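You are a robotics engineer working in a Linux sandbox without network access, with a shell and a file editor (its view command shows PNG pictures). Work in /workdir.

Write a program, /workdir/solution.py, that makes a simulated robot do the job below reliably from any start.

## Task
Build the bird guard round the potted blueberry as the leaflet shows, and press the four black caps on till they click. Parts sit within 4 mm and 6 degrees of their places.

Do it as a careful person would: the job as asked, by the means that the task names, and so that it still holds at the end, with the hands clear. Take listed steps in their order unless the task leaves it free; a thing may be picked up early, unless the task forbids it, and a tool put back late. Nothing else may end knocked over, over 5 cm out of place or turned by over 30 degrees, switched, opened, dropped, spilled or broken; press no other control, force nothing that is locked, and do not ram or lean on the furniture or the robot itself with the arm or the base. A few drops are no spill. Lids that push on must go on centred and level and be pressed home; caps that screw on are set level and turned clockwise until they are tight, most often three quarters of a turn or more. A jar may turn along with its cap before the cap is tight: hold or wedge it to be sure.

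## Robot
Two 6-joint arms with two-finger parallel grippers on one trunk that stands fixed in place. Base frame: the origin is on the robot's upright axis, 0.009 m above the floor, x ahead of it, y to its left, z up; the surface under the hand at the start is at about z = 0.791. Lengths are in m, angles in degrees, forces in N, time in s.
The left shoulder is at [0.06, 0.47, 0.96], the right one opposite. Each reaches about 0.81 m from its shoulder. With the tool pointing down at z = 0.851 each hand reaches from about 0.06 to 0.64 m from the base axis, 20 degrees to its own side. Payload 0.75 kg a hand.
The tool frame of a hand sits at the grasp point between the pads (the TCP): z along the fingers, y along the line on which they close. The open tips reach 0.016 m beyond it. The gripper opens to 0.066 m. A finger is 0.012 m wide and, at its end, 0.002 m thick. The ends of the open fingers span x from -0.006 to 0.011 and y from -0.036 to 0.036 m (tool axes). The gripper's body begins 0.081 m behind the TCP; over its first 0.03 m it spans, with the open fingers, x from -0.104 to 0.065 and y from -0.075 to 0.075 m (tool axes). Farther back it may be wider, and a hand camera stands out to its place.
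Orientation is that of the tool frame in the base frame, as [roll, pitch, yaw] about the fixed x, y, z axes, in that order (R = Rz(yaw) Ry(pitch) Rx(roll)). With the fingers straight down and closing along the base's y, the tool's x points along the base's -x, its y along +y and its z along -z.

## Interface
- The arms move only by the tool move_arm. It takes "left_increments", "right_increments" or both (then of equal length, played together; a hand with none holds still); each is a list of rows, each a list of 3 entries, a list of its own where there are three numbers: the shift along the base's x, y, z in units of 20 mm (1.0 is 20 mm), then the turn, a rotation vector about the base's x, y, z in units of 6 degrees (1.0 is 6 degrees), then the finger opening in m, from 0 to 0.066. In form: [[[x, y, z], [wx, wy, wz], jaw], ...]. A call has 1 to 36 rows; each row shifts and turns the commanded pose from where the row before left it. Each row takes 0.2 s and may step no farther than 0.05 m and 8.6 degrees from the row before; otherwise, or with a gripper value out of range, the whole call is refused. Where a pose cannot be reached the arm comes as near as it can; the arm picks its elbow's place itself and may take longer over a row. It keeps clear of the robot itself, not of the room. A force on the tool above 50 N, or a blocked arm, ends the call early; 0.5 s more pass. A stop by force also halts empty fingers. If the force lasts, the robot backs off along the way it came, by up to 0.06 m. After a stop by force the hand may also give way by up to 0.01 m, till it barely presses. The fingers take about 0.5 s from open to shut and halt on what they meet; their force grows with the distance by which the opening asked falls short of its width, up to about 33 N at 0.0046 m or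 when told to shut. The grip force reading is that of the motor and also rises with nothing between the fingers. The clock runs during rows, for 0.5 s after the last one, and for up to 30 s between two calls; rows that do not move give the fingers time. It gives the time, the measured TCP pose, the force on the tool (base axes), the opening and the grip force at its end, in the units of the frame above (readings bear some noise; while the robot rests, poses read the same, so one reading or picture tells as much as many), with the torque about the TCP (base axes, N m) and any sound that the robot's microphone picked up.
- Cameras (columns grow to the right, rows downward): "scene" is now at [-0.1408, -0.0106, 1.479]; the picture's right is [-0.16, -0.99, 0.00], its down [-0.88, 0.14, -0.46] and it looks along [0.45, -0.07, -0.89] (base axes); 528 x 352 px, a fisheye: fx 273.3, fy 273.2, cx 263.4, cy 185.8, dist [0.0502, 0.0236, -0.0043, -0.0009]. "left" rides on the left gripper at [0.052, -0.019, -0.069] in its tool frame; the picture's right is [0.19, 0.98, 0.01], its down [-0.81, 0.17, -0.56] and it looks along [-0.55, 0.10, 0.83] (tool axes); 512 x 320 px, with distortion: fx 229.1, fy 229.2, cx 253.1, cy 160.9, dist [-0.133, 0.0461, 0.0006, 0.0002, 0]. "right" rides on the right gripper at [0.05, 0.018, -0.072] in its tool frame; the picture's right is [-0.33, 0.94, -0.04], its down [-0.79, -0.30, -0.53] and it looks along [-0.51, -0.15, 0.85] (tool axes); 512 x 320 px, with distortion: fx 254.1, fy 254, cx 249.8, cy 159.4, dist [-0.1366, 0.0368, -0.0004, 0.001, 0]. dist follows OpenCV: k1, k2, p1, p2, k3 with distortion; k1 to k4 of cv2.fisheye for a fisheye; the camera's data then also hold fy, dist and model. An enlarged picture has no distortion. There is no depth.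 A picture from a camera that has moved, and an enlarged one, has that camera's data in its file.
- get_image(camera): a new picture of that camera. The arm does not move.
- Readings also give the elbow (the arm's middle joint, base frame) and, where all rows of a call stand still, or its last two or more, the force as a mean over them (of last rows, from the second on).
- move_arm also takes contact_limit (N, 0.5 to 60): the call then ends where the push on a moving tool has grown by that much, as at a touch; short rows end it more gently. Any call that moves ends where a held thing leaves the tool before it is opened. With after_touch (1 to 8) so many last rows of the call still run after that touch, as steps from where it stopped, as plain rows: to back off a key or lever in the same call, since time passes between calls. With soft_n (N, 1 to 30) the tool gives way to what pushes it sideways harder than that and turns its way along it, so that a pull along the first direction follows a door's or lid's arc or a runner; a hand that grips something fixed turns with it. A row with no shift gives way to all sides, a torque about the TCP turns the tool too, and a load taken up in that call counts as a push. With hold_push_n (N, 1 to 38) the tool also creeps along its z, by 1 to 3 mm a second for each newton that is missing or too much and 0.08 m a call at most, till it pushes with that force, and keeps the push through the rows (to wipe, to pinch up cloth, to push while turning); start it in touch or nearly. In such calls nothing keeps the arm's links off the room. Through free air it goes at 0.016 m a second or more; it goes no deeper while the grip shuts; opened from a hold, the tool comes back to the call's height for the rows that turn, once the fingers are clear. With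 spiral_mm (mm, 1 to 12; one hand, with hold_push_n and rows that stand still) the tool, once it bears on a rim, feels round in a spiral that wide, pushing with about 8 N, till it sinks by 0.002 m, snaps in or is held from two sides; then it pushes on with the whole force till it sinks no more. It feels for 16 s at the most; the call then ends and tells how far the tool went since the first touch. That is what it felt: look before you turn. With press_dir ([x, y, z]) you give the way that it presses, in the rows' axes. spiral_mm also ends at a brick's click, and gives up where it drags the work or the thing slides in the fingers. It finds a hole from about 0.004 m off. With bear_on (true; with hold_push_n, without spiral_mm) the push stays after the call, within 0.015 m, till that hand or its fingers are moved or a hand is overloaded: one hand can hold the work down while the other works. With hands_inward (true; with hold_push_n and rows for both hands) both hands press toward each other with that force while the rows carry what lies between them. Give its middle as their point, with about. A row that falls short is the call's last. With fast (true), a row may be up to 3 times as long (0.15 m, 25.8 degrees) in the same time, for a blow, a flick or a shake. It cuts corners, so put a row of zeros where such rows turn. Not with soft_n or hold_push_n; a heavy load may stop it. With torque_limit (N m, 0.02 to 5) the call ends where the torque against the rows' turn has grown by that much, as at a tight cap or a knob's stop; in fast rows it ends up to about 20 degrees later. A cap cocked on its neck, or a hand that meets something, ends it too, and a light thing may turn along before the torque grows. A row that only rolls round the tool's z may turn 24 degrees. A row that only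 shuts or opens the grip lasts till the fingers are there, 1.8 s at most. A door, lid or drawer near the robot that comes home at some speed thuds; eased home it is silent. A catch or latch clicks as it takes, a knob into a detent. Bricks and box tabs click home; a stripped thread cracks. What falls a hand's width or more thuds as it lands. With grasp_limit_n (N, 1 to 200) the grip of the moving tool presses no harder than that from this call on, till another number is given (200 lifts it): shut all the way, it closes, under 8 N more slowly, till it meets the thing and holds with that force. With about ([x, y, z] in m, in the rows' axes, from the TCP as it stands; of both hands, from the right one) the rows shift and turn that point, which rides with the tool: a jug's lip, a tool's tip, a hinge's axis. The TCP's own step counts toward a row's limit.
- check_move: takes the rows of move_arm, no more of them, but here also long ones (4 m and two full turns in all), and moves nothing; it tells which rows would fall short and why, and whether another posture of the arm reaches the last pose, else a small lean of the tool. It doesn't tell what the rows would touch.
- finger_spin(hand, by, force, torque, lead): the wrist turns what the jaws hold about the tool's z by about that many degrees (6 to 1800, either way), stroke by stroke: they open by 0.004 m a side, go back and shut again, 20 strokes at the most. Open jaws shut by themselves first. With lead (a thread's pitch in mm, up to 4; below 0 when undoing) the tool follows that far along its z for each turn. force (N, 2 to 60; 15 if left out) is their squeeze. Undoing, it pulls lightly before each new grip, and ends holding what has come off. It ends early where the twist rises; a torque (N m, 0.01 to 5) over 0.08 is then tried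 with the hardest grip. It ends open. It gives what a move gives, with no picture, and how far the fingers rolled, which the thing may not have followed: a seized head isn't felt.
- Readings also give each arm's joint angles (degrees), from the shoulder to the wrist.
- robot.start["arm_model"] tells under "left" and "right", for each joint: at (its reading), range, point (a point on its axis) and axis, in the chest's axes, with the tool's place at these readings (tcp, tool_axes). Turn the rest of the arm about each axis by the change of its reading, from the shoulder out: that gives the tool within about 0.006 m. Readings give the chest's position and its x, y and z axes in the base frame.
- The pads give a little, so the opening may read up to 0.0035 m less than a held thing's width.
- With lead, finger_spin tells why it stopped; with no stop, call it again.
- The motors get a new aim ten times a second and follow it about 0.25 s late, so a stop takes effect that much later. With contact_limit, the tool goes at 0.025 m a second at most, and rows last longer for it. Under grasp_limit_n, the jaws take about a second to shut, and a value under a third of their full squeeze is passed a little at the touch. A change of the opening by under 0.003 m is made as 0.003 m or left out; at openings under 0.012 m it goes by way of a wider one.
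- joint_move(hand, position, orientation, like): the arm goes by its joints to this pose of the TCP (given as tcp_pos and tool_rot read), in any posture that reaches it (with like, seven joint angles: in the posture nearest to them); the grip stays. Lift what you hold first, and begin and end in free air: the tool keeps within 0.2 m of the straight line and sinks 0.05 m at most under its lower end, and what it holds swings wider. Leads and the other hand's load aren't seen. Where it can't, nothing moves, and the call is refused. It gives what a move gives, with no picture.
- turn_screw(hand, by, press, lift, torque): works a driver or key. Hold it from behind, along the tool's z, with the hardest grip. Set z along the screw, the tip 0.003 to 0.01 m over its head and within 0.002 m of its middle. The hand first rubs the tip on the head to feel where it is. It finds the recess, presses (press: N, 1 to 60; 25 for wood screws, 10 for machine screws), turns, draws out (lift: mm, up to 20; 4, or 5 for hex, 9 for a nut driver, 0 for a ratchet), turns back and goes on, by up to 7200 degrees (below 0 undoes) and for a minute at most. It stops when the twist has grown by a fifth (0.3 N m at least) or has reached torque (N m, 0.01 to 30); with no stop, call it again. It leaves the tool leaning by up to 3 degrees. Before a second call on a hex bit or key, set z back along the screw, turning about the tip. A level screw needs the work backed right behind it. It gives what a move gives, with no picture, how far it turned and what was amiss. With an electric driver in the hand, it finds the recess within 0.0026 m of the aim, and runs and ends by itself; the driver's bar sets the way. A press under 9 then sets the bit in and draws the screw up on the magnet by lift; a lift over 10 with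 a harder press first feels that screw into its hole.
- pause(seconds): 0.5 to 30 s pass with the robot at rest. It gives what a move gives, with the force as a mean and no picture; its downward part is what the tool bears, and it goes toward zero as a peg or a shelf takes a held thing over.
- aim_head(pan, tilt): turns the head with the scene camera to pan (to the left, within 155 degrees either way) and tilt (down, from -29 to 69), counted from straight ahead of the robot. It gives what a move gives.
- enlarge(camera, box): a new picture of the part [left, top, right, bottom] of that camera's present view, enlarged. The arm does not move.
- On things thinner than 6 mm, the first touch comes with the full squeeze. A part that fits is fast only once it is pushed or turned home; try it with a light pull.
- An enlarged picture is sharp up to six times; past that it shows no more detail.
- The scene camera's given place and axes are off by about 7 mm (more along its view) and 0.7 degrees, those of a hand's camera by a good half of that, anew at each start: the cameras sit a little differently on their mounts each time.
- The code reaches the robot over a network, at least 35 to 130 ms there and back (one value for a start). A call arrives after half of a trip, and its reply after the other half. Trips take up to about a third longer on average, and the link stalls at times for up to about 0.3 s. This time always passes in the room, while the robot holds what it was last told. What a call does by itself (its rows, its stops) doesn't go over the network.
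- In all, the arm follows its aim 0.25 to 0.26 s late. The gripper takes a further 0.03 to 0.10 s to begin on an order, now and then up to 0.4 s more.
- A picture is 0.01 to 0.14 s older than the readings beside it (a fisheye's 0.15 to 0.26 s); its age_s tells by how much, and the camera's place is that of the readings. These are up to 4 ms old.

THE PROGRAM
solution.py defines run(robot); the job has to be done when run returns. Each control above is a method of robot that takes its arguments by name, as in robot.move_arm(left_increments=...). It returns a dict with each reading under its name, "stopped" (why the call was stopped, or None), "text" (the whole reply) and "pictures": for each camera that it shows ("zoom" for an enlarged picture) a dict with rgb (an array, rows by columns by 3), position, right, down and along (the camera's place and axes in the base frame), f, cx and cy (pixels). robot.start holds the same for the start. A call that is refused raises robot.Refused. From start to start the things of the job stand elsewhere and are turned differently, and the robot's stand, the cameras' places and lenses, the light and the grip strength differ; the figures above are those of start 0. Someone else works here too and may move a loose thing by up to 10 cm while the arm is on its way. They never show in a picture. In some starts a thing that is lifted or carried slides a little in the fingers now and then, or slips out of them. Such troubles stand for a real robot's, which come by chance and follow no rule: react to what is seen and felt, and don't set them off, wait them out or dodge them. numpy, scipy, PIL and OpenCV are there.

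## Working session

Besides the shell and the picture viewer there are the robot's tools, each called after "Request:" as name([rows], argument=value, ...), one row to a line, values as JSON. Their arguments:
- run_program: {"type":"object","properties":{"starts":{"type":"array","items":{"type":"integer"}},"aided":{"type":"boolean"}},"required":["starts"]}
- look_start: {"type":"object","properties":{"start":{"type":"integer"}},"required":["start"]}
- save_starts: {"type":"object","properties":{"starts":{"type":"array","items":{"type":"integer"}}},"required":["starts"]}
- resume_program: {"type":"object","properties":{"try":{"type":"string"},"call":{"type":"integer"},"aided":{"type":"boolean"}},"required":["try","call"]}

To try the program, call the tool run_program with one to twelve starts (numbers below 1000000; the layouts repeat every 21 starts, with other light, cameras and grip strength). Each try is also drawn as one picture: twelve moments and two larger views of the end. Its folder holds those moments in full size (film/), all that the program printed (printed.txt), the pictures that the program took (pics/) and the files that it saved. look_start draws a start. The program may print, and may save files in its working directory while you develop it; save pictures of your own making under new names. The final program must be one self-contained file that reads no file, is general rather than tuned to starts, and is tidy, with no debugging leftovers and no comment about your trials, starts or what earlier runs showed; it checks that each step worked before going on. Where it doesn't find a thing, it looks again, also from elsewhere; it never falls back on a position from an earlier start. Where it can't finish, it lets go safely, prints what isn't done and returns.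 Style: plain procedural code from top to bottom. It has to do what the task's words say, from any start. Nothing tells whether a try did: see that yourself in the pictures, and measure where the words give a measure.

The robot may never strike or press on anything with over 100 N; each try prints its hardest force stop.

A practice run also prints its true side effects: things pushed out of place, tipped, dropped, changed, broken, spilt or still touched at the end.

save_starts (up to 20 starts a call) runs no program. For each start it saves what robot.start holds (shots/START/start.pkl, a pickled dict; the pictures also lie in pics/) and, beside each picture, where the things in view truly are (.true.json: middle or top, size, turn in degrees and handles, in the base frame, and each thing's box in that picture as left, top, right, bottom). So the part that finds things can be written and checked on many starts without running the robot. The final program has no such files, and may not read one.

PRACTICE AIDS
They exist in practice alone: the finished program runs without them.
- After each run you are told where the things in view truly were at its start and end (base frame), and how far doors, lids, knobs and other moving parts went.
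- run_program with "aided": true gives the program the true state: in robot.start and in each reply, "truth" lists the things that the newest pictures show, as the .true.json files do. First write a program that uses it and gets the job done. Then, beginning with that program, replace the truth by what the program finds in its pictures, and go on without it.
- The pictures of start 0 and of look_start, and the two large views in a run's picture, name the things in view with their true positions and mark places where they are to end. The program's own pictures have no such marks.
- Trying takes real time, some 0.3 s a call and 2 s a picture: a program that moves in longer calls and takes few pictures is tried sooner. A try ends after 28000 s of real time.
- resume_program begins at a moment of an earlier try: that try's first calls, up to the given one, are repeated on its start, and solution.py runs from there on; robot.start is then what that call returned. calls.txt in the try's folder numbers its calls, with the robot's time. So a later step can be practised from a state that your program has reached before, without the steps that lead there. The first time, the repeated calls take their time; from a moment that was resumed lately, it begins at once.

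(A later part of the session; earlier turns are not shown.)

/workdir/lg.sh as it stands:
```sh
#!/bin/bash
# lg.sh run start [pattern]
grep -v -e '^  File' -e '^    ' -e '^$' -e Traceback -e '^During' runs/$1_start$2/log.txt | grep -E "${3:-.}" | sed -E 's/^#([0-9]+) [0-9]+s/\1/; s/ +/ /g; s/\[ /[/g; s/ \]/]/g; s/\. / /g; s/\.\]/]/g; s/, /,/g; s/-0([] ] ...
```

View /workdir/v/a.jpg

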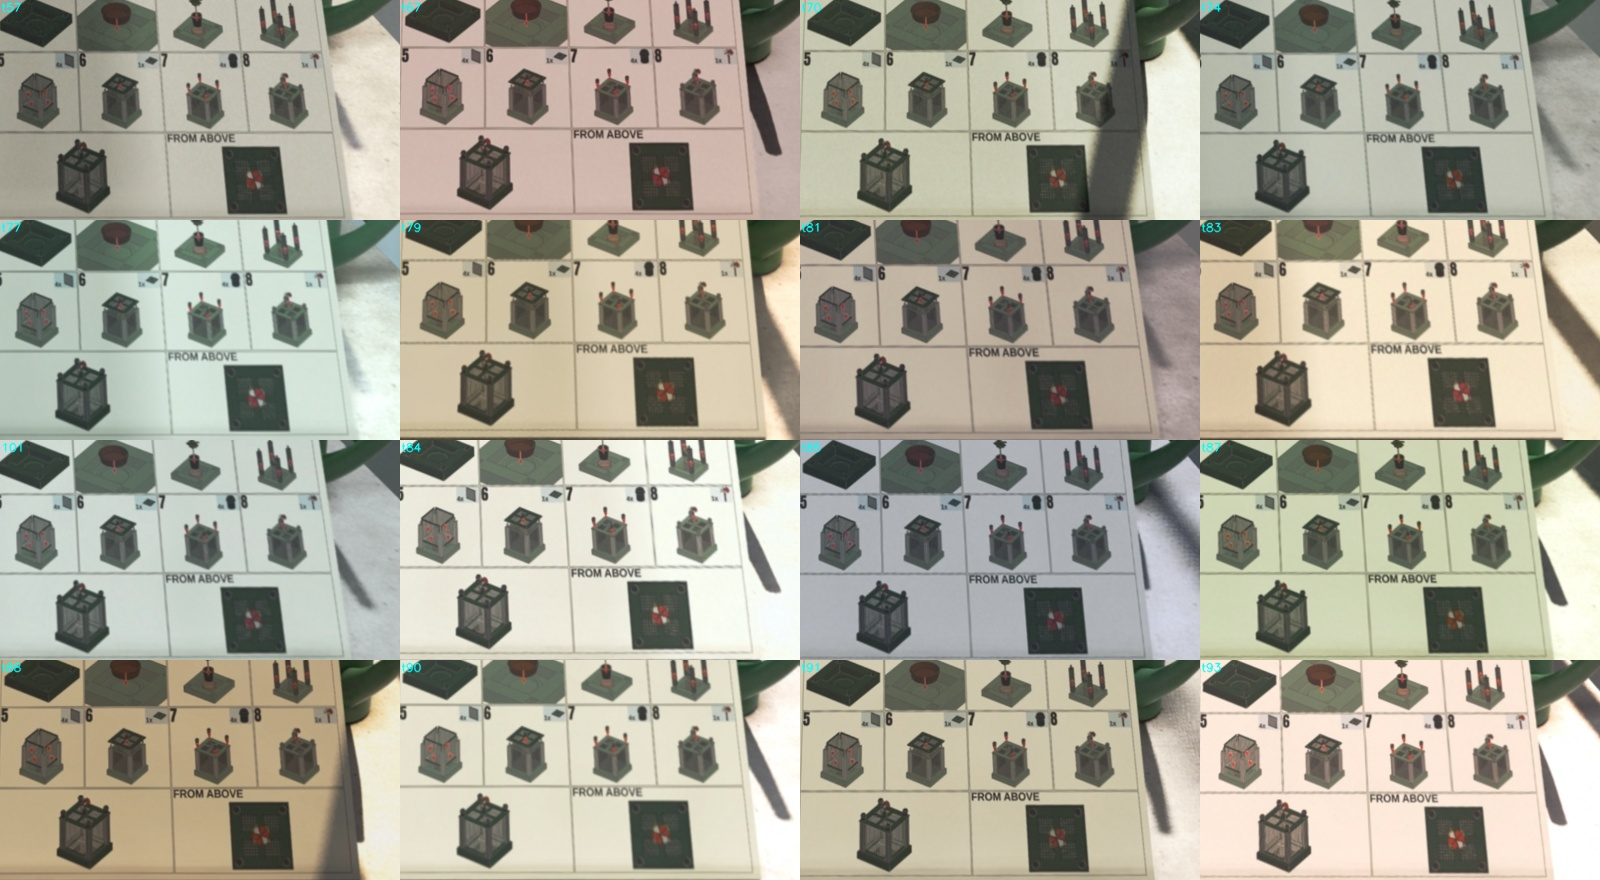

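Request:
run_program(starts=[95,96,97,98,99,100,102,103,104,107,110,113], aided=true)

```text
start 95: the program ran to its end; ended at 1011 s after 639 calls; force stops 0; side effects: none; picture: runs/027_start95/film.png
truly, at the start (base frame, m): grooved post middle [0.611, 0.157, 0.918], turned 88.0 degrees; mesh panel middle [0.608, 0.036, 0.893], turned -92.0 degrees; grooved post middle [0.538, 0.16, 0.918], turned 88.0 degrees; mesh panel middle [0.558, 0.038, 0.893], turned -92.0 degrees; grooved post middle [0.465, 0.163, 0.918], turned 88.0 degrees; mesh panel middle [0.507, 0.041, 0.893], turned -92.0 degrees; grooved post middle [0.392, 0.166, 0.918], turned 88.0 degrees; mesh panel middle [0.457, 0.043, 0.893], turned -92.0 degrees; little saucer middle [0.372, -0.297, 0.829], turned -92.0 degrees; potted blueberry middle [0.366, -0.408, 0.898], turned -92.0 degrees; mesh roof middle [0.523, -0.415, 0.837], turned -92.0 degrees; bird scarer middle [0.315, -0.056, 0.846], turned 178.0 degrees; post cap middle [0.427, 0.047, 0.833], turned 142.0 degrees; post cap middle [0.29, -0.232, 0.82], turned 176.0 degrees; post cap middle [0.378, -0.063, 0.833], turned 150.0 degrees; post cap middle [0.309, 0.074, 0.824], turned 142.0 degrees
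truly, at the end (base frame, m): grooved post middle [0.429, -0.09, 0.924], turned 81.0 degrees; mesh panel middle [0.418, -0.163, 0.926], turned -99.0 degrees; grooved post middle [0.406, -0.234, 0.924], turned -9.0 degrees; mesh panel middle [0.502, -0.102, 0.926], turned 171.0 degrees; grooved post middle [0.55, -0.257, 0.924], turned -9.0 degrees; mesh panel middle [0.561, -0.185, 0.926], turned -99.0 degrees; grooved post middle [0.573, -0.113, 0.924], turned 81.0 degrees; mesh panel middle [0.478, -0.246, 0.926], turned 171.0 degrees; little saucer middle [0.489, -0.173, 0.835], turned -154.0 degrees; potted blueberry middle [0.487, -0.175, 0.907], turned -41.0 degrees; mesh roof middle [0.49, -0.174, 1.018], turned -9.0 degrees; bird scarer middle [0.49, -0.174, 1.045], turned 140.0 degrees; post cap middle [0.429, -0.09, 1.024], turned 159.0 degrees; post cap middle [0.55, -0.257, 1.024], turned -77.0 degrees; post cap middle [0.406, -0.234, 1.024], turned 139.0 degrees; post cap middle [0.573, -0.113, 1.024], turned 154.0 degrees
The bird guard is built, and all four caps have clicked.

start 96: the program ran to its end; ended at 996 s after 665 calls; force stops 0; side effects: none; picture: runs/027_start96/film.png
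truly, at the start (base frame, m): grooved post middle [0.59, 0.227, 0.918], turned 85.0 degrees; mesh panel middle [0.587, 0.104, 0.892], turned -95.0 degrees; grooved post middle [0.516, 0.233, 0.918], turned 85.0 degrees; mesh panel middle [0.536, 0.108, 0.892], turned -95.0 degrees; grooved post middle [0.442, 0.24, 0.918], turned 85.0 degrees; mesh panel middle [0.485, 0.112, 0.892], turned -95.0 degrees; grooved post middle [0.368, 0.246, 0.918], turned 82.0 degrees; mesh panel middle [0.433, 0.117, 0.892], turned -95.0 degrees; little saucer middle [0.328, -0.226, 0.827], turned -95.0 degrees; potted blueberry middle [0.317, -0.339, 0.897], turned -95.0 degrees; mesh roof middle [0.476, -0.354, 0.835], turned -95.0 degrees; bird scarer middle [0.507, -0.227, 0.856], turned -95.0 degrees; post cap middle [0.329, 0.227, 0.83], turned 101.0 degrees; post cap middle [0.348, 0.034, 0.83], turned 158.0 degrees; post cap middle [0.274, 0.028, 0.822], turned -164.0 degrees; post cap middle [0.319, 0.154, 0.83], turned 29.0 degrees
truly, at the end (base frame, m): grooved post middle [0.399, -0.007, 0.924], turned 168.0 degrees; mesh panel middle [0.382, -0.08, 0.926], turned -102.0 degrees; grooved post middle [0.512, -0.185, 0.924], turned 77.0 degrees; mesh panel middle [0.528, -0.112, 0.926], turned -102.0 degrees; grooved post middle [0.367, -0.153, 0.924], turned -13.0 degrees; mesh panel middle [0.44, -0.169, 0.926], turned 168.0 degrees; grooved post middle [0.545, -0.04, 0.924], turned 77.0 degrees; mesh panel middle [0.473, -0.024, 0.926], turned -13.0 degrees; little saucer middle [0.456, -0.096, 0.833], turned 104.0 degrees; potted blueberry middle [0.455, -0.095, 0.907], turned -47.0 degrees; mesh roof middle [0.456, -0.097, 1.019], turned -103.0 degrees;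 bird scarer middle [0.456, -0.097, 1.047], turned -104.0 degrees; post cap middle [0.399, -0.007, 1.026], turned 155.0 degrees; post cap middle [0.367, -0.153, 1.026], turned 161.0 degrees; post cap middle [0.512, -0.185, 1.026], turned 173.0 degrees; post cap middle [0.545, -0.04, 1.026], turned 97.0 degrees
Setback: the left arm was stopped (stopped in row 5 (left hand): the held thing left the tool; the commanded pose is now the measured one).
The bird guard is built, and all four caps have clicked.

start 97: the program ran to its end; ended at 1083 s after 690 calls; force stops 0; side effects: none; picture: runs/027_start97/film.png
truly, at the start (base frame, m): grooved post middle [0.606, 0.208, 0.902], turned 84.0 degrees; mesh panel middle [0.597, 0.094, 0.878], turned -96.0 degrees; grooved post middle [0.537, 0.215, 0.902], turned 84.0 degrees; mesh panel middle [0.549, 0.098, 0.878], turned -96.0 degrees; grooved post middle [0.467, 0.222, 0.902], turned 84.0 degrees; mesh panel middle [0.501, 0.103, 0.878], turned -96.0 degrees; grooved post middle [0.398, 0.229, 0.902], turned 84.0 degrees; mesh panel middle [0.453, 0.108, 0.878], turned -96.0 degrees; little saucer middle [0.354, -0.211, 0.817], turned -96.0 degrees; potted blueberry middle [0.335, -0.394, 0.882], turned -59.0 degrees; mesh roof middle [0.491, -0.332, 0.824], turned -96.0 degrees; bird scarer middle [0.522, -0.214, 0.844], turned -96.0 degrees; post cap middle [0.408, 0.057, 0.82], turned 159.0 degrees; post cap middle [0.439, 0.281, 0.808], turned 100.0 degrees; post cap middle [0.322, 0.175, 0.808], turned -94.0 degrees; part-used water bottle middle [0.468, 0.634, 0.959], turned -153.0 degrees
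truly, at the end (base frame, m): grooved post middle [0.439, -0.015, 0.908], turned 84.0 degrees; mesh panel middle [0.432, -0.085, 0.909], turned -96.0 degrees; grooved post middle [0.425, -0.153, 0.908], turned 84.0 degrees; mesh panel middle [0.57, -0.099, 0.909], turned -96.0 degrees; grooved post middle [0.563, -0.168, 0.908], turned -96.0 degrees; mesh panel middle [0.495, -0.161, 0.909], turned 174.0 degrees; grooved post middle [0.578, -0.029, 0.908], turned -96.0 degrees; little saucer middle [0.5, -0.091, 0.822], turned 174.0 degrees; potted blueberry middle [0.502, -0.093, 0.891], turned -5.0 degrees; mesh roof middle [0.502, -0.093, 0.997], turned -96.0 degrees; bird scarer middle [0.503, -0.094, 1.023], turned -97.0 degrees; post cap middle [0.563, -0.168, 1.002], turned -177.0 degrees; post cap middle [0.578, -0.029, 1.002], turned 126.0 degrees; post cap middle [0.425, -0.153, 1.002], turned -172.0 degrees; post cap middle [0.439, -0.015, 1.002], turned -21.0 degrees; bottle cap middle [0.468, 0.634, 1.117], turned -153.0 degrees
The bird guard is built, and all four caps have clicked.

start 98: the program ran to its end; ended at 1027 s after 721 calls; force stops 0; side effects: none; picture: runs/027_start98/film.png
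truly, at the start (base frame, m): grooved post middle [0.618, 0.21, 0.917], turned 90.0 degrees; mesh panel middle [0.624, 0.091, 0.892], turned -90.0 degrees; grooved post middle [0.546, 0.21, 0.917], turned 90.0 degrees; mesh panel middle [0.57, 0.091, 0.893], turned -90.0 degrees; grooved post middle [0.474, 0.21, 0.917], turned 90.0 degrees; mesh panel middle [0.525, 0.091, 0.892], turned -90.0 degrees; grooved post middle [0.402, 0.211, 0.917], turned 90.0 degrees; mesh panel middle [0.475, 0.092, 0.892], turned -90.0 degrees; little saucer middle [0.4, -0.246, 0.83], turned -90.0 degrees; potted blueberry middle [0.398, -0.356, 0.897], turned -90.0 degrees; mesh roof middle [0.553, -0.357, 0.837], turned -90.0 degrees; bird scarer middle [0.573, -0.233, 0.858], turned -90.0 degrees; post cap middle [0.384, 0.037, 0.833], turned 65.0 degrees; post cap middle [0.337, 0.066, 0.824], turned 155.0 degrees; post cap middle [0.38, 0.302, 0.821], turned -61.0 degrees; guard board middle [0.501, -0.108, 0.825], turned -90.0 degrees
truly, at the end (base frame, m): grooved post middle [0.473, -0.013, 0.923], turned 66.0 degrees; mesh panel middle [0.443, -0.079, 0.925], turned -114.0 degrees; grooved post middle [0.414, -0.144, 0.923], turned 66.0 degrees; mesh panel middle [0.479, -0.172, 0.925], turned 156.0 degrees; grooved post middle [0.545, -0.203, 0.923], turned -25.0 degrees; mesh panel middle [0.539, -0.043, 0.925], turned -25.0 degrees; grooved post middle [0.604, -0.072, 0.923], turned -24.0 degrees; mesh panel middle [0.574, -0.138, 0.925], turned -114.0 degrees; little saucer middle [0.51, -0.109, 0.835], turned -23.0 degrees; potted blueberry middle [0.507, -0.109, 0.907], turned -65.0 degrees; mesh roof middle [0.509, -0.109, 1.015], turned -114.0 degrees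; bird scarer middle [0.509, -0.108, 1.042], turned -115.0 degrees; post cap middle [0.604, -0.072, 1.021], turned -111.0 degrees; post cap middle [0.473, -0.013, 1.021], turned 45.0 degrees; post cap middle [0.545, -0.203, 1.021], turned -94.0 degrees; post cap middle [0.414, -0.144, 1.021], turned -106.0 degrees
truly, parts that move: small spray bottle trigger turns from 0 (shut) to 20 (open) degrees: -0 at the start, -0 to -0 on the way, -0 at the end
Setback: the cap has turned in the fingers.
The bird guard is built, and all four caps have clicked.

start 99: the program ran to its end; ended at 1046 s after 606 calls; force stops 0; side effects: none; picture: runs/027_start99/film.png
truly, at the start (base frame, m): grooved post middle [0.526, 0.231, 0.902], turned 86.0 degrees; mesh panel middle [0.532, 0.109, 0.877], turned -91.0 degrees; grooved post middle [0.453, 0.232, 0.902], turned 89.0 degrees; mesh panel middle [0.481, 0.11, 0.877], turned -91.0 degrees; grooved post middle [0.379, 0.232, 0.902], turned 89.0 degrees; mesh panel middle [0.43, 0.111, 0.877], turned -91.0 degrees; grooved post middle [0.306, 0.233, 0.902], turned 89.0 degrees; mesh panel middle [0.377, 0.111, 0.877], turned -91.0 degrees; little saucer middle [0.3, -0.233, 0.812], turned -91.0 degrees; potted blueberry middle [0.29, -0.41, 0.881], turned -119.0 degrees; mesh roof middle [0.455, -0.348, 0.82], turned -91.0 degrees; bird scarer middle [0.476, -0.221, 0.841], turned -91.0 degrees; post cap middle [0.262, 0.031, 0.816], turned 57.0 degrees; post cap middle [0.326, 0.036, 0.816], turned 79.0 degrees; post cap middle [0.209, -0.052, 0.802], turned 134.0 degrees; sown clay pot middle [0.29, 0.72, 0.836], turned 32.0 degrees
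truly, at the end (base frame, m): grooved post middle [0.371, -0.019, 0.908], turned 179.0 degrees; grooved post middle [0.369, -0.165, 0.908], turned -1.0 degrees; mesh panel middle [0.369, -0.091, 0.91], turned -91.0 degrees; grooved post middle [0.516, -0.167, 0.908], turned -1.0 degrees; mesh panel middle [0.516, -0.093, 0.91], turned -91.0 degrees; grooved post middle [0.518, -0.02, 0.908], turned -1.0 degrees; mesh panel middle [0.444, -0.166, 0.91], turned 179.0 degrees; little saucer middle [0.444, -0.093, 0.818], turned -111.0 degrees; potted blueberry middle [0.442, -0.092, 0.891], turned -59.0 degrees; mesh roof middle [0.445, -0.091, 1.002], turned -1.0 degrees; bird scarer middle [0.444, -0.091, 1.029], turned -93.0 degrees; post cap middle [0.518, -0.02, 1.008], turned 97.0 degrees; post cap middle [0.371, -0.019, 1.008], turned -168.0 degrees; post cap middle [0.369, -0.165, 1.008], turned 118.0 degrees; post cap middle [0.516, -0.167, 1.008], turned -119.0 degrees; small spray bottle trigger middle [0.549, -0.608, 0.971], turned to -0.0 degrees (shut 0.0, open 20.0)
truly, parts that move: small spray bottle trigger turns from 0 (shut) to 20 (open) degrees: -0 at the start, -0 to -0 on the way, -0 at the end
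The bird guard is built, and all four caps have clicked.

start 100: the program ran to its end; ended at 917 s after 623 calls; force stops 0; side effects: none; picture: runs/027_start100/film.png
truly, at the start (base frame, m): grooved post middle [0.633, 0.267, 0.903], turned 84.0 degrees; mesh panel middle [0.623, 0.153, 0.879], turned -96.0 degrees; grooved post middle [0.564, 0.275, 0.903], turned 175.0 degrees; mesh panel middle [0.579, 0.158, 0.879], turned -96.0 degrees; grooved post middle [0.495, 0.282, 0.903], turned -99.0 degrees; mesh panel middle [0.528, 0.163, 0.879], turned -96.0 degrees; grooved post middle [0.426, 0.29, 0.903], turned 84.0 degrees; mesh panel middle [0.484, 0.168, 0.879], turned -96.0 degrees; little saucer middle [0.378, -0.149, 0.819], turned -96.0 degrees; potted blueberry middle [0.348, -0.329, 0.884], turned 16.0 degrees; mesh roof middle [0.513, -0.271, 0.826], turned -96.0 degrees; bird scarer middle [0.545, -0.153, 0.846], turned -96.0 degrees; post cap middle [0.411, 0.345, 0.81], turned 168.0 degrees; post cap middle [0.573, 0.364, 0.81], turned -89.0 degrees; post cap middle [0.333, 0.239, 0.81], turned 122.0 degrees; post cap middle [0.318, 0.051, 0.81], turned 168.0 degrees
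truly, at the end (base frame, m): grooved post middle [0.438, 0.059, 0.909], turned 84.0 degrees; mesh panel middle [0.43, -0.011, 0.911], turned -96.0 degrees; grooved post middle [0.561, -0.094, 0.909], turned 174.0 degrees; mesh panel middle [0.492, -0.087, 0.911], turned 174.0 degrees; grooved post middle [0.423, -0.079, 0.909], turned -96.0 degrees; mesh panel middle [0.568, -0.025, 0.911], turned -96.0 degrees; grooved post middle [0.576, 0.044, 0.909], turned 84.0 degrees; mesh panel middle [0.508, 0.052, 0.911], turned -6.0 degrees; little saucer middle [0.5, -0.018, 0.824], turned -43.0 degrees; potted blueberry middle [0.501, -0.017, 0.893], turned 80.0 degrees; mesh roof middle [0.5, -0.017, 0.998], turned -6.0 degrees; bird scarer middle [0.501, -0.017, 1.024], turned -98.0 degrees; post cap middle [0.423, -0.079, 1.004], turned 163.0 degrees; post cap middle [0.438, 0.059, 1.004], turned -177.0 degrees; post cap middle [0.576, 0.044, 1.004], turned -134.0 degrees; post cap middle [0.561, -0.094, 1.004], turned -117.0 degrees
Setback: no hand can take the cap to its place.
The bird guard is built, and all four caps have clicked.

start 102: the program ran to its end; ended at 1000 s after 663 calls; force stops 0; side effects: none; picture: runs/027_start102/film.png
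truly, at the start (base frame, m): grooved post middle [0.553, 0.229, 0.913], turned 91.0 degrees; mesh panel middle [0.559, 0.112, 0.889], turned -89.0 degrees; grooved post middle [0.482, 0.228, 0.913], turned 91.0 degrees; mesh panel middle [0.514, 0.111, 0.889], turned -89.0 degrees; grooved post middle [0.411, 0.226, 0.913], turned 91.0 degrees; mesh panel middle [0.464, 0.11, 0.889], turned -89.0 degrees; grooved post middle [0.34, 0.224, 0.913], turned 91.0 degrees; mesh panel middle [0.415, 0.109, 0.889], turned -89.0 degrees; little saucer middle [0.301, 0.029, 0.827], turned 50.0 degrees; potted blueberry middle [0.353, -0.335, 0.893], turned -89.0 degrees; mesh roof middle [0.506, -0.331, 0.834], turned -89.0 degrees; bird scarer middle [0.521, -0.208, 0.855], turned -89.0 degrees; post cap middle [0.397, 0.332, 0.818], turned 97.0 degrees; post cap middle [0.297, 0.232, 0.83], turned -98.0 degrees; post cap middle [0.27, -0.055, 0.818], turned -161.0 degrees; post cap middle [0.623, 0.095, 0.818], turned -78.0 degrees
truly, at the end (base frame, m): grooved post middle [0.531, -0.174, 0.919], turned 92.0 degrees; mesh panel middle [0.456, -0.034, 0.921], turned -178.0 degrees; grooved post middle [0.384, -0.037, 0.919], turned 2.0 degrees; mesh panel middle [0.386, -0.108, 0.921], turned -88.0 degrees; grooved post middle [0.39, -0.178, 0.919], turned 2.0 degrees; mesh panel middle [0.528, -0.102, 0.921], turned -88.0 degrees; grooved post middle [0.526, -0.032, 0.919], turned 2.0 degrees; mesh panel middle [0.461, -0.176, 0.921], turned -178.0 degrees; little saucer middle [0.458, -0.105, 0.833], turned 60.0 degrees; potted blueberry middle [0.457, -0.105, 0.903], turned -37.0 degrees; mesh roof middle [0.459, -0.106, 1.01], turned -88.0 degrees; bird scarer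 middle [0.458, -0.105, 1.036], turned -91.0 degrees; post cap middle [0.39, -0.178, 1.016], turned 3.0 degrees; post cap middle [0.526, -0.032, 1.016], turned 110.0 degrees; post cap middle [0.531, -0.174, 1.016], turned -89.0 degrees; post cap middle [0.384, -0.037, 1.016], turned -75.0 degrees
The bird guard is built, and all four caps have clicked.

start 103: the program ran to its end; ended at 913 s after 623 calls; force stops 0; side effects: none; picture: runs/027_start103/film.png
truly, at the start (base frame, m): grooved post middle [0.57, 0.325, 0.918], turned 89.0 degrees; mesh panel middle [0.571, 0.205, 0.892], turned -91.0 degrees; grooved post middle [0.497, 0.327, 0.918], turned 175.0 degrees; mesh panel middle [0.52, 0.206, 0.892], turned -91.0 degrees; grooved post middle [0.424, 0.328, 0.918], turned 89.0 degrees; mesh panel middle [0.47, 0.207, 0.892], turned -91.0 degrees; grooved post middle [0.352, 0.329, 0.918], turned 89.0 degrees; mesh panel middle [0.419, 0.208, 0.892], turned -91.0 degrees; little saucer middle [0.343, -0.133, 0.829], turned -91.0 degrees; potted blueberry middle [0.321, -0.314, 0.897], turned -131.0 degrees; mesh roof middle [0.497, -0.247, 0.836], turned -91.0 degrees; bird scarer middle [0.518, -0.122, 0.858], turned -91.0 degrees; post cap middle [0.305, 0.08, 0.832], turned 112.0 degrees; post cap middle [0.266, 0.007, 0.819], turned 176.0 degrees; guard board middle [0.448, 0.006, 0.824], turned -91.0 degrees; guard base middle [0.486, 0.005, 0.836], turned -91.0 degrees
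truly, at the end (base frame, m): grooved post middle [0.521, 0.101, 0.923], turned 97.0 degrees; mesh panel middle [0.529, 0.03, 0.925], turned -83.0 degrees; grooved post middle [0.538, -0.043, 0.923], turned -173.0 degrees; mesh panel middle [0.467, -0.052, 0.925], turned -173.0 degrees; grooved post middle [0.394, -0.061, 0.923], turned 97.0 degrees; mesh panel middle [0.448, 0.092, 0.925], turned 7.0 degrees; grooved post middle [0.376, 0.083, 0.923], turned -173.0 degrees; mesh panel middle [0.386, 0.011, 0.925], turned -83.0 degrees; little saucer middle [0.458, 0.021, 0.835], turned -73.0 degrees; potted blueberry middle [0.455, 0.021, 0.906], turned -73.0 degrees; mesh roof middle [0.456, 0.021, 1.017], turned 7.0 degrees; bird scarer middle [0.456, 0.02, 1.044], turned -84.0 degrees; post cap middle [0.521, 0.101, 1.023], turned 98.0 degrees; post cap middle [0.394, -0.061, 1.023], turned 166.0 degrees; post cap middle [0.376, 0.083, 1.023], turned 134.0 degrees; post cap middle [0.538, -0.043, 1.023], turned -149.0 degrees
truly, parts that move: small spray bottle trigger turns from 0 (shut) to 20 (open) degrees: -0 at the start, -0 to -0 on the way, -0 at the end
The bird guard is built, and all four caps have clicked.

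start 104: the program ran to its end; ended at 1004 s after 659 calls; force stops 0; side effects: none; picture: runs/027_start104/film.png
truly, at the start (base frame, m): grooved post middle [0.605, 0.151, 0.898], turned -91.0 degrees; mesh panel middle [0.599, 0.035, 0.874], turned -95.0 degrees; grooved post middle [0.535, 0.156, 0.898], turned 85.0 degrees; mesh panel middle [0.554, 0.039, 0.874], turned -95.0 degrees; grooved post middle [0.466, 0.161, 0.898], turned 85.0 degrees; mesh panel middle [0.494, 0.034, 0.874], turned -97.0 degrees; grooved post middle [0.396, 0.167, 0.898], turned 85.0 degrees; mesh panel middle [0.458, 0.046, 0.874], turned -95.0 degrees; little saucer middle [0.361, -0.275, 0.813], turned -95.0 degrees; potted blueberry middle [0.352, -0.381, 0.878], turned -95.0 degrees; mesh roof middle [0.501, -0.394, 0.82], turned -95.0 degrees; bird scarer middle [0.529, -0.275, 0.84], turned -95.0 degrees; post cap middle [0.61, 0.193, 0.804], turned -158.0 degrees; post cap middle [0.54, 0.245, 0.804], turned -118.0 degrees; post cap middle [0.311, -0.011, 0.804], turned 180.0 degrees; post cap middle [0.412, 0.011, 0.816], turned -127.0 degrees
truly, at the end (base frame, m): grooved post middle [0.442, -0.077, 0.903], turned -95.0 degrees; mesh panel middle [0.437, -0.147, 0.905], turned -94.0 degrees; grooved post middle [0.431, -0.216, 0.903], turned -5.0 degrees; mesh panel middle [0.511, -0.082, 0.905], turned 176.0 degrees; grooved post middle [0.571, -0.227, 0.903], turned -95.0 degrees; mesh panel middle [0.575, -0.157, 0.905], turned -95.0 degrees; grooved post middle [0.581, -0.087, 0.903], turned -4.0 degrees; mesh panel middle [0.502, -0.221, 0.905], turned 175.0 degrees; little saucer middle [0.507, -0.151, 0.818], turned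 60.0 degrees; potted blueberry middle [0.505, -0.152, 0.887], turned -39.0 degrees; mesh roof middle [0.507, -0.15, 0.993], turned -94.0 degrees; bird scarer middle [0.507, -0.15, 1.019], turned -96.0 degrees; post cap middle [0.442, -0.077, 0.999], turned 120.0 degrees; post cap middle [0.581, -0.087, 0.999], turned 145.0 degrees; post cap middle [0.431, -0.216, 0.999], turned 149.0 degrees; post cap middle [0.571, -0.227, 0.999], turned -107.0 degrees
The bird guard is built, and all four caps have clicked.

start 107: the program ran to its end; ended at 1038 s after 659 calls; force stops 0; side effects: none; picture: runs/027_start107/film.png
truly, at the start (base frame, m): grooved post middle [0.523, 0.187, 0.908], turned 91.0 degrees; mesh panel middle [0.532, 0.069, 0.883], turned -89.0 degrees; grooved post middle [0.451, 0.186, 0.908], turned -90.0 degrees; mesh panel middle [0.482, 0.068, 0.883], turned -89.0 degrees; grooved post middle [0.38, 0.185, 0.908], turned 91.0 degrees; mesh panel middle [0.432, 0.067, 0.883], turned -89.0 degrees; grooved post middle [0.308, 0.184, 0.908], turned -2.0 degrees; mesh panel middle [0.382, 0.066, 0.883], turned -89.0 degrees; little saucer middle [0.314, -0.273, 0.82], turned -89.0 degrees; potted blueberry middle [0.314, -0.383, 0.887], turned -89.0 degrees; mesh roof middle [0.469, -0.381, 0.827], turned -89.0 degrees; bird scarer middle [0.486, -0.256, 0.848], turned -89.0 degrees; post cap middle [0.261, 0.254, 0.811], turned -92.0 degrees; post cap middle [0.325, 0.222, 0.811], turned -51.0 degrees; post cap middle [0.331, 0.056, 0.823], turned 40.0 degrees; post cap middle [0.233, 0.073, 0.811], turned -145.0 degrees
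truly, at the end (base frame, m): grooved post middle [0.38, -0.205, 0.914], turned 91.0 degrees; mesh panel middle [0.38, -0.132, 0.916], turned -89.0 degrees; grooved post middle [0.378, -0.061, 0.914], turned -179.0 degrees; mesh panel middle [0.451, -0.059, 0.916], turned -179.0 degrees; grooved post middle [0.524, -0.203, 0.914], turned 91.0 degrees; mesh panel middle [0.523, -0.131, 0.916], turned -89.0 degrees; grooved post middle [0.522, -0.059, 0.914], turned -89.0 degrees; mesh panel middle [0.452, -0.203, 0.916], turned -179.0 degrees; little saucer middle [0.452, -0.132, 0.826], turned -129.0 degrees; potted blueberry middle [0.45, -0.132, 0.897], turned -37.0 degrees; mesh roof middle [0.451, -0.13, 1.006], turned -89.0 degrees; bird scarer middle [0.451, -0.131, 1.033], turned -91.0 degrees; post cap middle [0.522, -0.059, 1.012], turned -101.0 degrees; post cap middle [0.378, -0.061, 1.012], turned 20.0 degrees; post cap middle [0.524, -0.203, 1.012], turned -121.0 degrees; post cap middle [0.38, -0.205, 1.012], turned -116.0 degrees
The bird guard is built, and all four caps have clicked.

start 110: the program ran to its end; ended at 926 s after 627 calls; force stops 0; side effects: none; picture: runs/027_start110/film.png
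truly, at the start (base frame, m): grooved post middle [0.631, 0.252, 0.918], turned 173.0 degrees; mesh panel middle [0.625, 0.132, 0.892], turned -95.0 degrees; grooved post middle [0.558, 0.258, 0.918], turned 85.0 degrees; mesh panel middle [0.577, 0.136, 0.892], turned -95.0 degrees; grooved post middle [0.485, 0.265, 0.918], turned 85.0 degrees; mesh panel middle [0.527, 0.14, 0.892], turned -95.0 degrees; grooved post middle [0.413, 0.271, 0.918], turned -97.0 degrees; mesh panel middle [0.477, 0.144, 0.892], turned -95.0 degrees; little saucer middle [0.373, -0.192, 0.828], turned -95.0 degrees; potted blueberry middle [0.327, -0.363, 0.897], turned -128.0 degrees; mesh roof middle [0.519, -0.317, 0.836], turned -95.0 degrees; bird scarer middle [0.549, -0.192, 0.857], turned -95.0 degrees; post cap middle [0.365, 0.186, 0.832], turned 83.0 degrees; post cap middle [0.319, 0.06, 0.819], turned 142.0 degrees; post cap middle [0.402, 0.116, 0.832], turned -29.0 degrees; post cap middle [0.291, -0.132, 0.819], turned 140.0 degrees
truly, at the end (base frame, m): grooved post middle [0.442, 0.026, 0.924], turned 167.0 degrees; mesh panel middle [0.425, -0.046, 0.925], turned -103.0 degrees; grooved post middle [0.551, -0.15, 0.924], turned 77.0 degrees; mesh panel middle [0.513, 0.009, 0.925], turned -13.0 degrees; grooved post middle [0.409, -0.117, 0.924], turned 77.0 degrees; mesh panel middle [0.567, -0.079, 0.925], turned -103.0 degrees; grooved post middle [0.584, -0.007, 0.924], turned -103.0 degrees; mesh panel middle [0.48, -0.133, 0.925], turned 167.0 degrees; little saucer middle [0.496, -0.062, 0.834], turned 3.0 degrees; potted blueberry middle [0.495, -0.061, 0.906], turned -70.0 degrees; mesh roof middle [0.498, -0.061, 1.017], turned -103.0 degrees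; bird scarer middle [0.499, -0.062, 1.044], turned -105.0 degrees; post cap middle [0.584, -0.007, 1.023], turned 129.0 degrees; post cap middle [0.442, 0.026, 1.023], turned 110.0 degrees; post cap middle [0.551, -0.15, 1.023], turned -113.0 degrees; post cap middle [0.409, -0.117, 1.023], turned 148.0 degrees
The bird guard is built, and all four caps have clicked.

start 113: the program ran to its end; ended at 1354 s after 720 calls; force stops 0; side effects: none; picture: runs/027_start113/film.png
truly, at the start (base frame, m): grooved post middle [0.614, 0.284, 0.915], turned 91.0 degrees; mesh panel middle [0.618, 0.165, 0.89], turned -91.0 degrees; grooved post middle [0.542, 0.286, 0.915], turned 89.0 degrees; mesh panel middle [0.566, 0.167, 0.89], turned -91.0 degrees; grooved post middle [0.47, 0.288, 0.915], turned 89.0 degrees; mesh panel middle [0.5, 0.184, 0.89], turned -84.0 degrees; grooved post middle [0.398, 0.29, 0.915], turned 89.0 degrees; mesh panel middle [0.468, 0.169, 0.89], turned -91.0 degrees; little saucer middle [0.386, -0.168, 0.827], turned -91.0 degrees; potted blueberry middle [0.382, -0.277, 0.895], turned -91.0 degrees; mesh roof middle [0.537, -0.282, 0.834], turned -91.0 degrees; bird scarer middle [0.559, -0.158, 0.855], turned -91.0 degrees; post cap middle [0.302, 0.232, 0.817], turned 60.0 degrees; post cap middle [0.313, 0.168, 0.818], turned -117.0 degrees; post cap middle [0.312, 0.128, 0.818], turned 148.0 degrees; guard board middle [0.491, -0.031, 0.822], turned -91.0 degrees
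truly, at the end (base frame, m): grooved post middle [0.45, 0.041, 0.921], turned 170.0 degrees; mesh panel middle [0.521, 0.028, 0.923], turned -11.0 degrees; grooved post middle [0.424, -0.101, 0.921], turned 80.0 degrees; mesh panel middle [0.497, -0.114, 0.923], turned 170.0 degrees; grooved post middle [0.566, -0.126, 0.921], turned -10.0 degrees; mesh panel middle [0.405, 0.19, 0.831], turned -93.0 degrees; grooved post middle [0.592, 0.015, 0.921], turned 80.0 degrees; mesh panel middle [0.578, -0.054, 0.923], turned -100.0 degrees; little saucer middle [0.507, -0.043, 0.833], turned -50.0 degrees; potted blueberry middle [0.505, -0.042, 0.904], turned -61.0 degrees; mesh roof middle [0.537, -0.282, 0.834], turned -91.0 degrees; bird scarer middle [0.559, -0.16, 0.856], turned -103.0 degrees; post cap middle [0.678, 0.301, 0.818], turned -93.0 degrees; post cap middle [0.302, 0.232, 0.817], turned 60.0 degrees; post cap middle [0.313, 0.168, 0.818], turned -117.0 degrees; post cap middle [0.312, 0.128, 0.818], turned 148.0 degrees
Setback: no hand can take the panel to its place.
Setback: no hand can take the panel to its place.
Setback: no loose panel is to be found.
Setback: no loose panel is to be found.
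Setback: no loose panel is to be found.
Setback: no loose panel is to be found.
Setback: no hand can take the panel to its place.
Setback: no loose panel is to be found.
FAILED RuntimeError('too many')
```

```bash
cd /workdir; ./lg.sh 027 113 'panel|survey|SETBACK|!!|plan ' | cut -c1-190 | head -70
```

```text
67 survey sa90 pl86 ro73 po86 po85 po76 po68 pa89 pa80 pa93 sc80 ca93 ca86 ca86
72 match panel slr 0.76 [0.3 0.2 -0.2 0 -0.1 -0.2] err [3.1 -0.5 -0.6] lean 2.0/2
72 match panel slr 0.67 [0.2 0.2 -0.7 0 0.1 -0.2] err [1.9 -0.3 -1.1] lean 0.1/0
72 match panel slr 0.75 [0.8 0.2 -1.7 -0.2 0.6 -0.2] err [2.9 0.7 -2.1] lean 2.2/2
83 plan right seat 0.2 grip [3 35.6 24.5] t15 [[52,22,105,-18,47,-16],[45,45,62,-4,58,-72]]
91 plan right seat 0.5 grip [3.2 34.8 23.7] t15 [[46,46,61,-5,59,-72]]
114 plan right seat 0.0 grip [0 0 54.2] t56 [[55,23,117,-63,68,136],[57,49,64,-63,59,99]]
121 plan right seat 0.2 grip [-0.2 0.4 52.3] t56 [[57,49,64,-63,59,98]]
140 plan left seat 1.0 grip [0 0 158.5] t65 [[49,-8,141,-99,43,127],[50,46,56,-65,40,78]]
149 plan left seat 0.4 grip [-2.3 0.1 160.8] t65 [[50,45,57,-65,40,79]]
170 plan left hand over 2.1 grip [0 0 158.5] t35 [[32,2,111,-28,39,48],[52,18,69,23,66,-42]]
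181 plan left hand over 1.9 grip [-2.2 0.2 158.3] t36 [[66,5,76,15,66,-26]]
191 plan right seat 0.1 grip [-0.3 0.3 102.2] t75 [[18,44,78,91,59,-118]]
232 plan left seat 0.8 grip [0 0 158.5] t65 [[31,10,118,-108,29,124],[71,52,45,-65,61,83]]
241 plan left seat 0.4 grip [-2.2 0.7 159.4] t64 [[71,51,46,-64,61,84]]
260 plan left seat 0.3 grip [0 0 102.3] t45 [[5,46,56,46,77,-95],[58,30,84,-50,44,78]]
270 plan left seat 0.3 grip [0.3 -0.4 105.2] t45 [[58,30,84,-49,44,78]]
292 CKPT step 6 ('panel',) wall 669 cpu 58
292 plan left hand over 4.4 grip [0 -2.9 142.9] t55 [[18,23,94,62,63,-103],[39,-1,96,50,56,-69]]
296 match panel slr 0.75 [-0.6 -0.2 -0.1 0 0.7 0.1] err [2.3 -0.8 -0.7] lean 2.7/3
299 took left panel True width 2.7 32.0 [0.2 0.1 -1 -0.1 0.1 0]
303 match panel slr 0.74 [0.6 0 -0.5 0 -0.3 0.1] err [2.9 -0.4 -1.2] lean 2.7/3
303 plan left hand over 4.4 grip [0.2 -2.8 142.3] t55 [[39,1,105,57,49,-81]]
308 match panel slr 0.75 [-0.3 0.4 0.6 0 0.1 0] err [2.8 -1.3 -0.5] lean 0.1/0
311 took right panel True width 2.7 32.1 [-0.7 0.5 0 0 -0.2 0.3]
313 plan right seat 2.6 grip [-0.7 -60.5 142.3] t65 [[20,35,66,67,59,-88]]
319 match panel slr 0.72 [-3.1 -0.8 -2.2 -0.2 0.2 0.4] 
327 match panel slr 0.82 [1.8 1.1 1.4 0.2 0 0.1] 
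332 match panel s 0.76 [-0.1 -0.4 -0.3 0.1 0 0] 
332 CKPT step 7 ('panel',) wall 764 cpu 65
332 plan left hand over 2.8 grip [0 -23.2 140.8] t85 [[9,46,75,89,81,-120],[50,21,97,114,45,-126]]
336 match panel slr 0.69 [0 0 0.1 0.1 3.3 0.1] err [2.1 -0.5 -1.1] lean 3.5/4
341 took left panel True width 2.7 31.8 [-0.3 -0.5 -0.4 -0.2 -0.2 0.2]
345 match panel slr 0.72 [0.2 0.3 0.1 0.2 0 0] err [2.7 0.3 -0.6] lean 3.2/3
345 plan left hand over 2.8 grip [-0.1 -23.8 140.2] t85 [[42,7,106,103,50,-115]]
350 match panel slr 0.78 [0.2 0.4 0.5 -0.3 0 0.3] err [4.3 -0.3 -0.5] lean 0.3/0
354 took right panel True width 2.7 31.7 [0 0.6 1.3 -0.1 0.2 0.2]
356 plan right seat 1.4 grip [0 -20.8 144.2] t55 [[56,24,80,-57,62,88]]
362 match panel slr 0.83 [-0.4 2 0.6 0.6 -0.1 -0.6] 
373 match panel slr 0.81 [0.1 -0.1 0.5 -0.1 -0.3 0.6] 
377 match panel 0.02 [0 0 0 0 0 0] 
383 match panel sr 0.76 [0.2 -0.4 -0.4 0 0.1 0] 
383 CKPT step 8 ('panel',) wall 894 cpu 73
383 plan left seat 1.8 grip [0 -22.1 142.3] t65 [[10,55,43,66,80,-92],[57,28,78,-70,45,87]]
387 match panel slr 0.73 [-0.3 -0.1 0.1 0.1 1.6 0] err [3.5 0.6 -2.1] lean 3.8/4
391 took left panel True width 2.7 32.4 [-0.1 0.3 1.6 0.1 0.1 -0.1]
395 match panel slr 0.75 [0.8 0.4 0.4 0.2 -0.3 0.4] err [2.2 0.5 -2.1] lean 3.2/3
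395 plan left seat 1.7 grip [-0.3 -22 143.3] t65 [[57,28,78,-71,45,88]]
401 match panel slr 0.82 [0.2 0.5 -0.3 0.1 0.2 0.3] 
408 match panel slr 0.76 [1.2 -0.2 -0.2 -0.1 -0.2 -0.1] 
414 match panel sr 0.82 [-0.3 0 1.7 0 0.2 -0.1] 
414 CKPT step 9 ('panel',) wall 976 cpu 76
422 survey ro73 sc58 ca89 ca88 ca86 ca85
430 search left panel []
432 search right panel [(array([778 ,317 ,877.3]),np.float64(0.6585249768273306))]
432 SETBACK no hand can take the panel to its place ['advance','carry_on','plan']
440 survey ro73 sc59 ca89 ca89 ca87 ca85
446 survey ro73 sc58 ca89 ca88 ca87 ca85
454 search left panel []
456 search right panel [(array([798.4,360.8,877.3]),np.float64(0.6650088500976563))]
456 SETBACK no hand can take the panel to its place ['advance','carry_on','plan']
464 survey ro73 sc58 ca89 ca88 ca86 ca84
470 survey ro73 sc58 ca89 ca88 ca87 ca85
478 search left panel []
480 search right panel []
482 search left panel []
483 search left panel []
485 search right panel []
487 search right panel []
489 search left panel []
```

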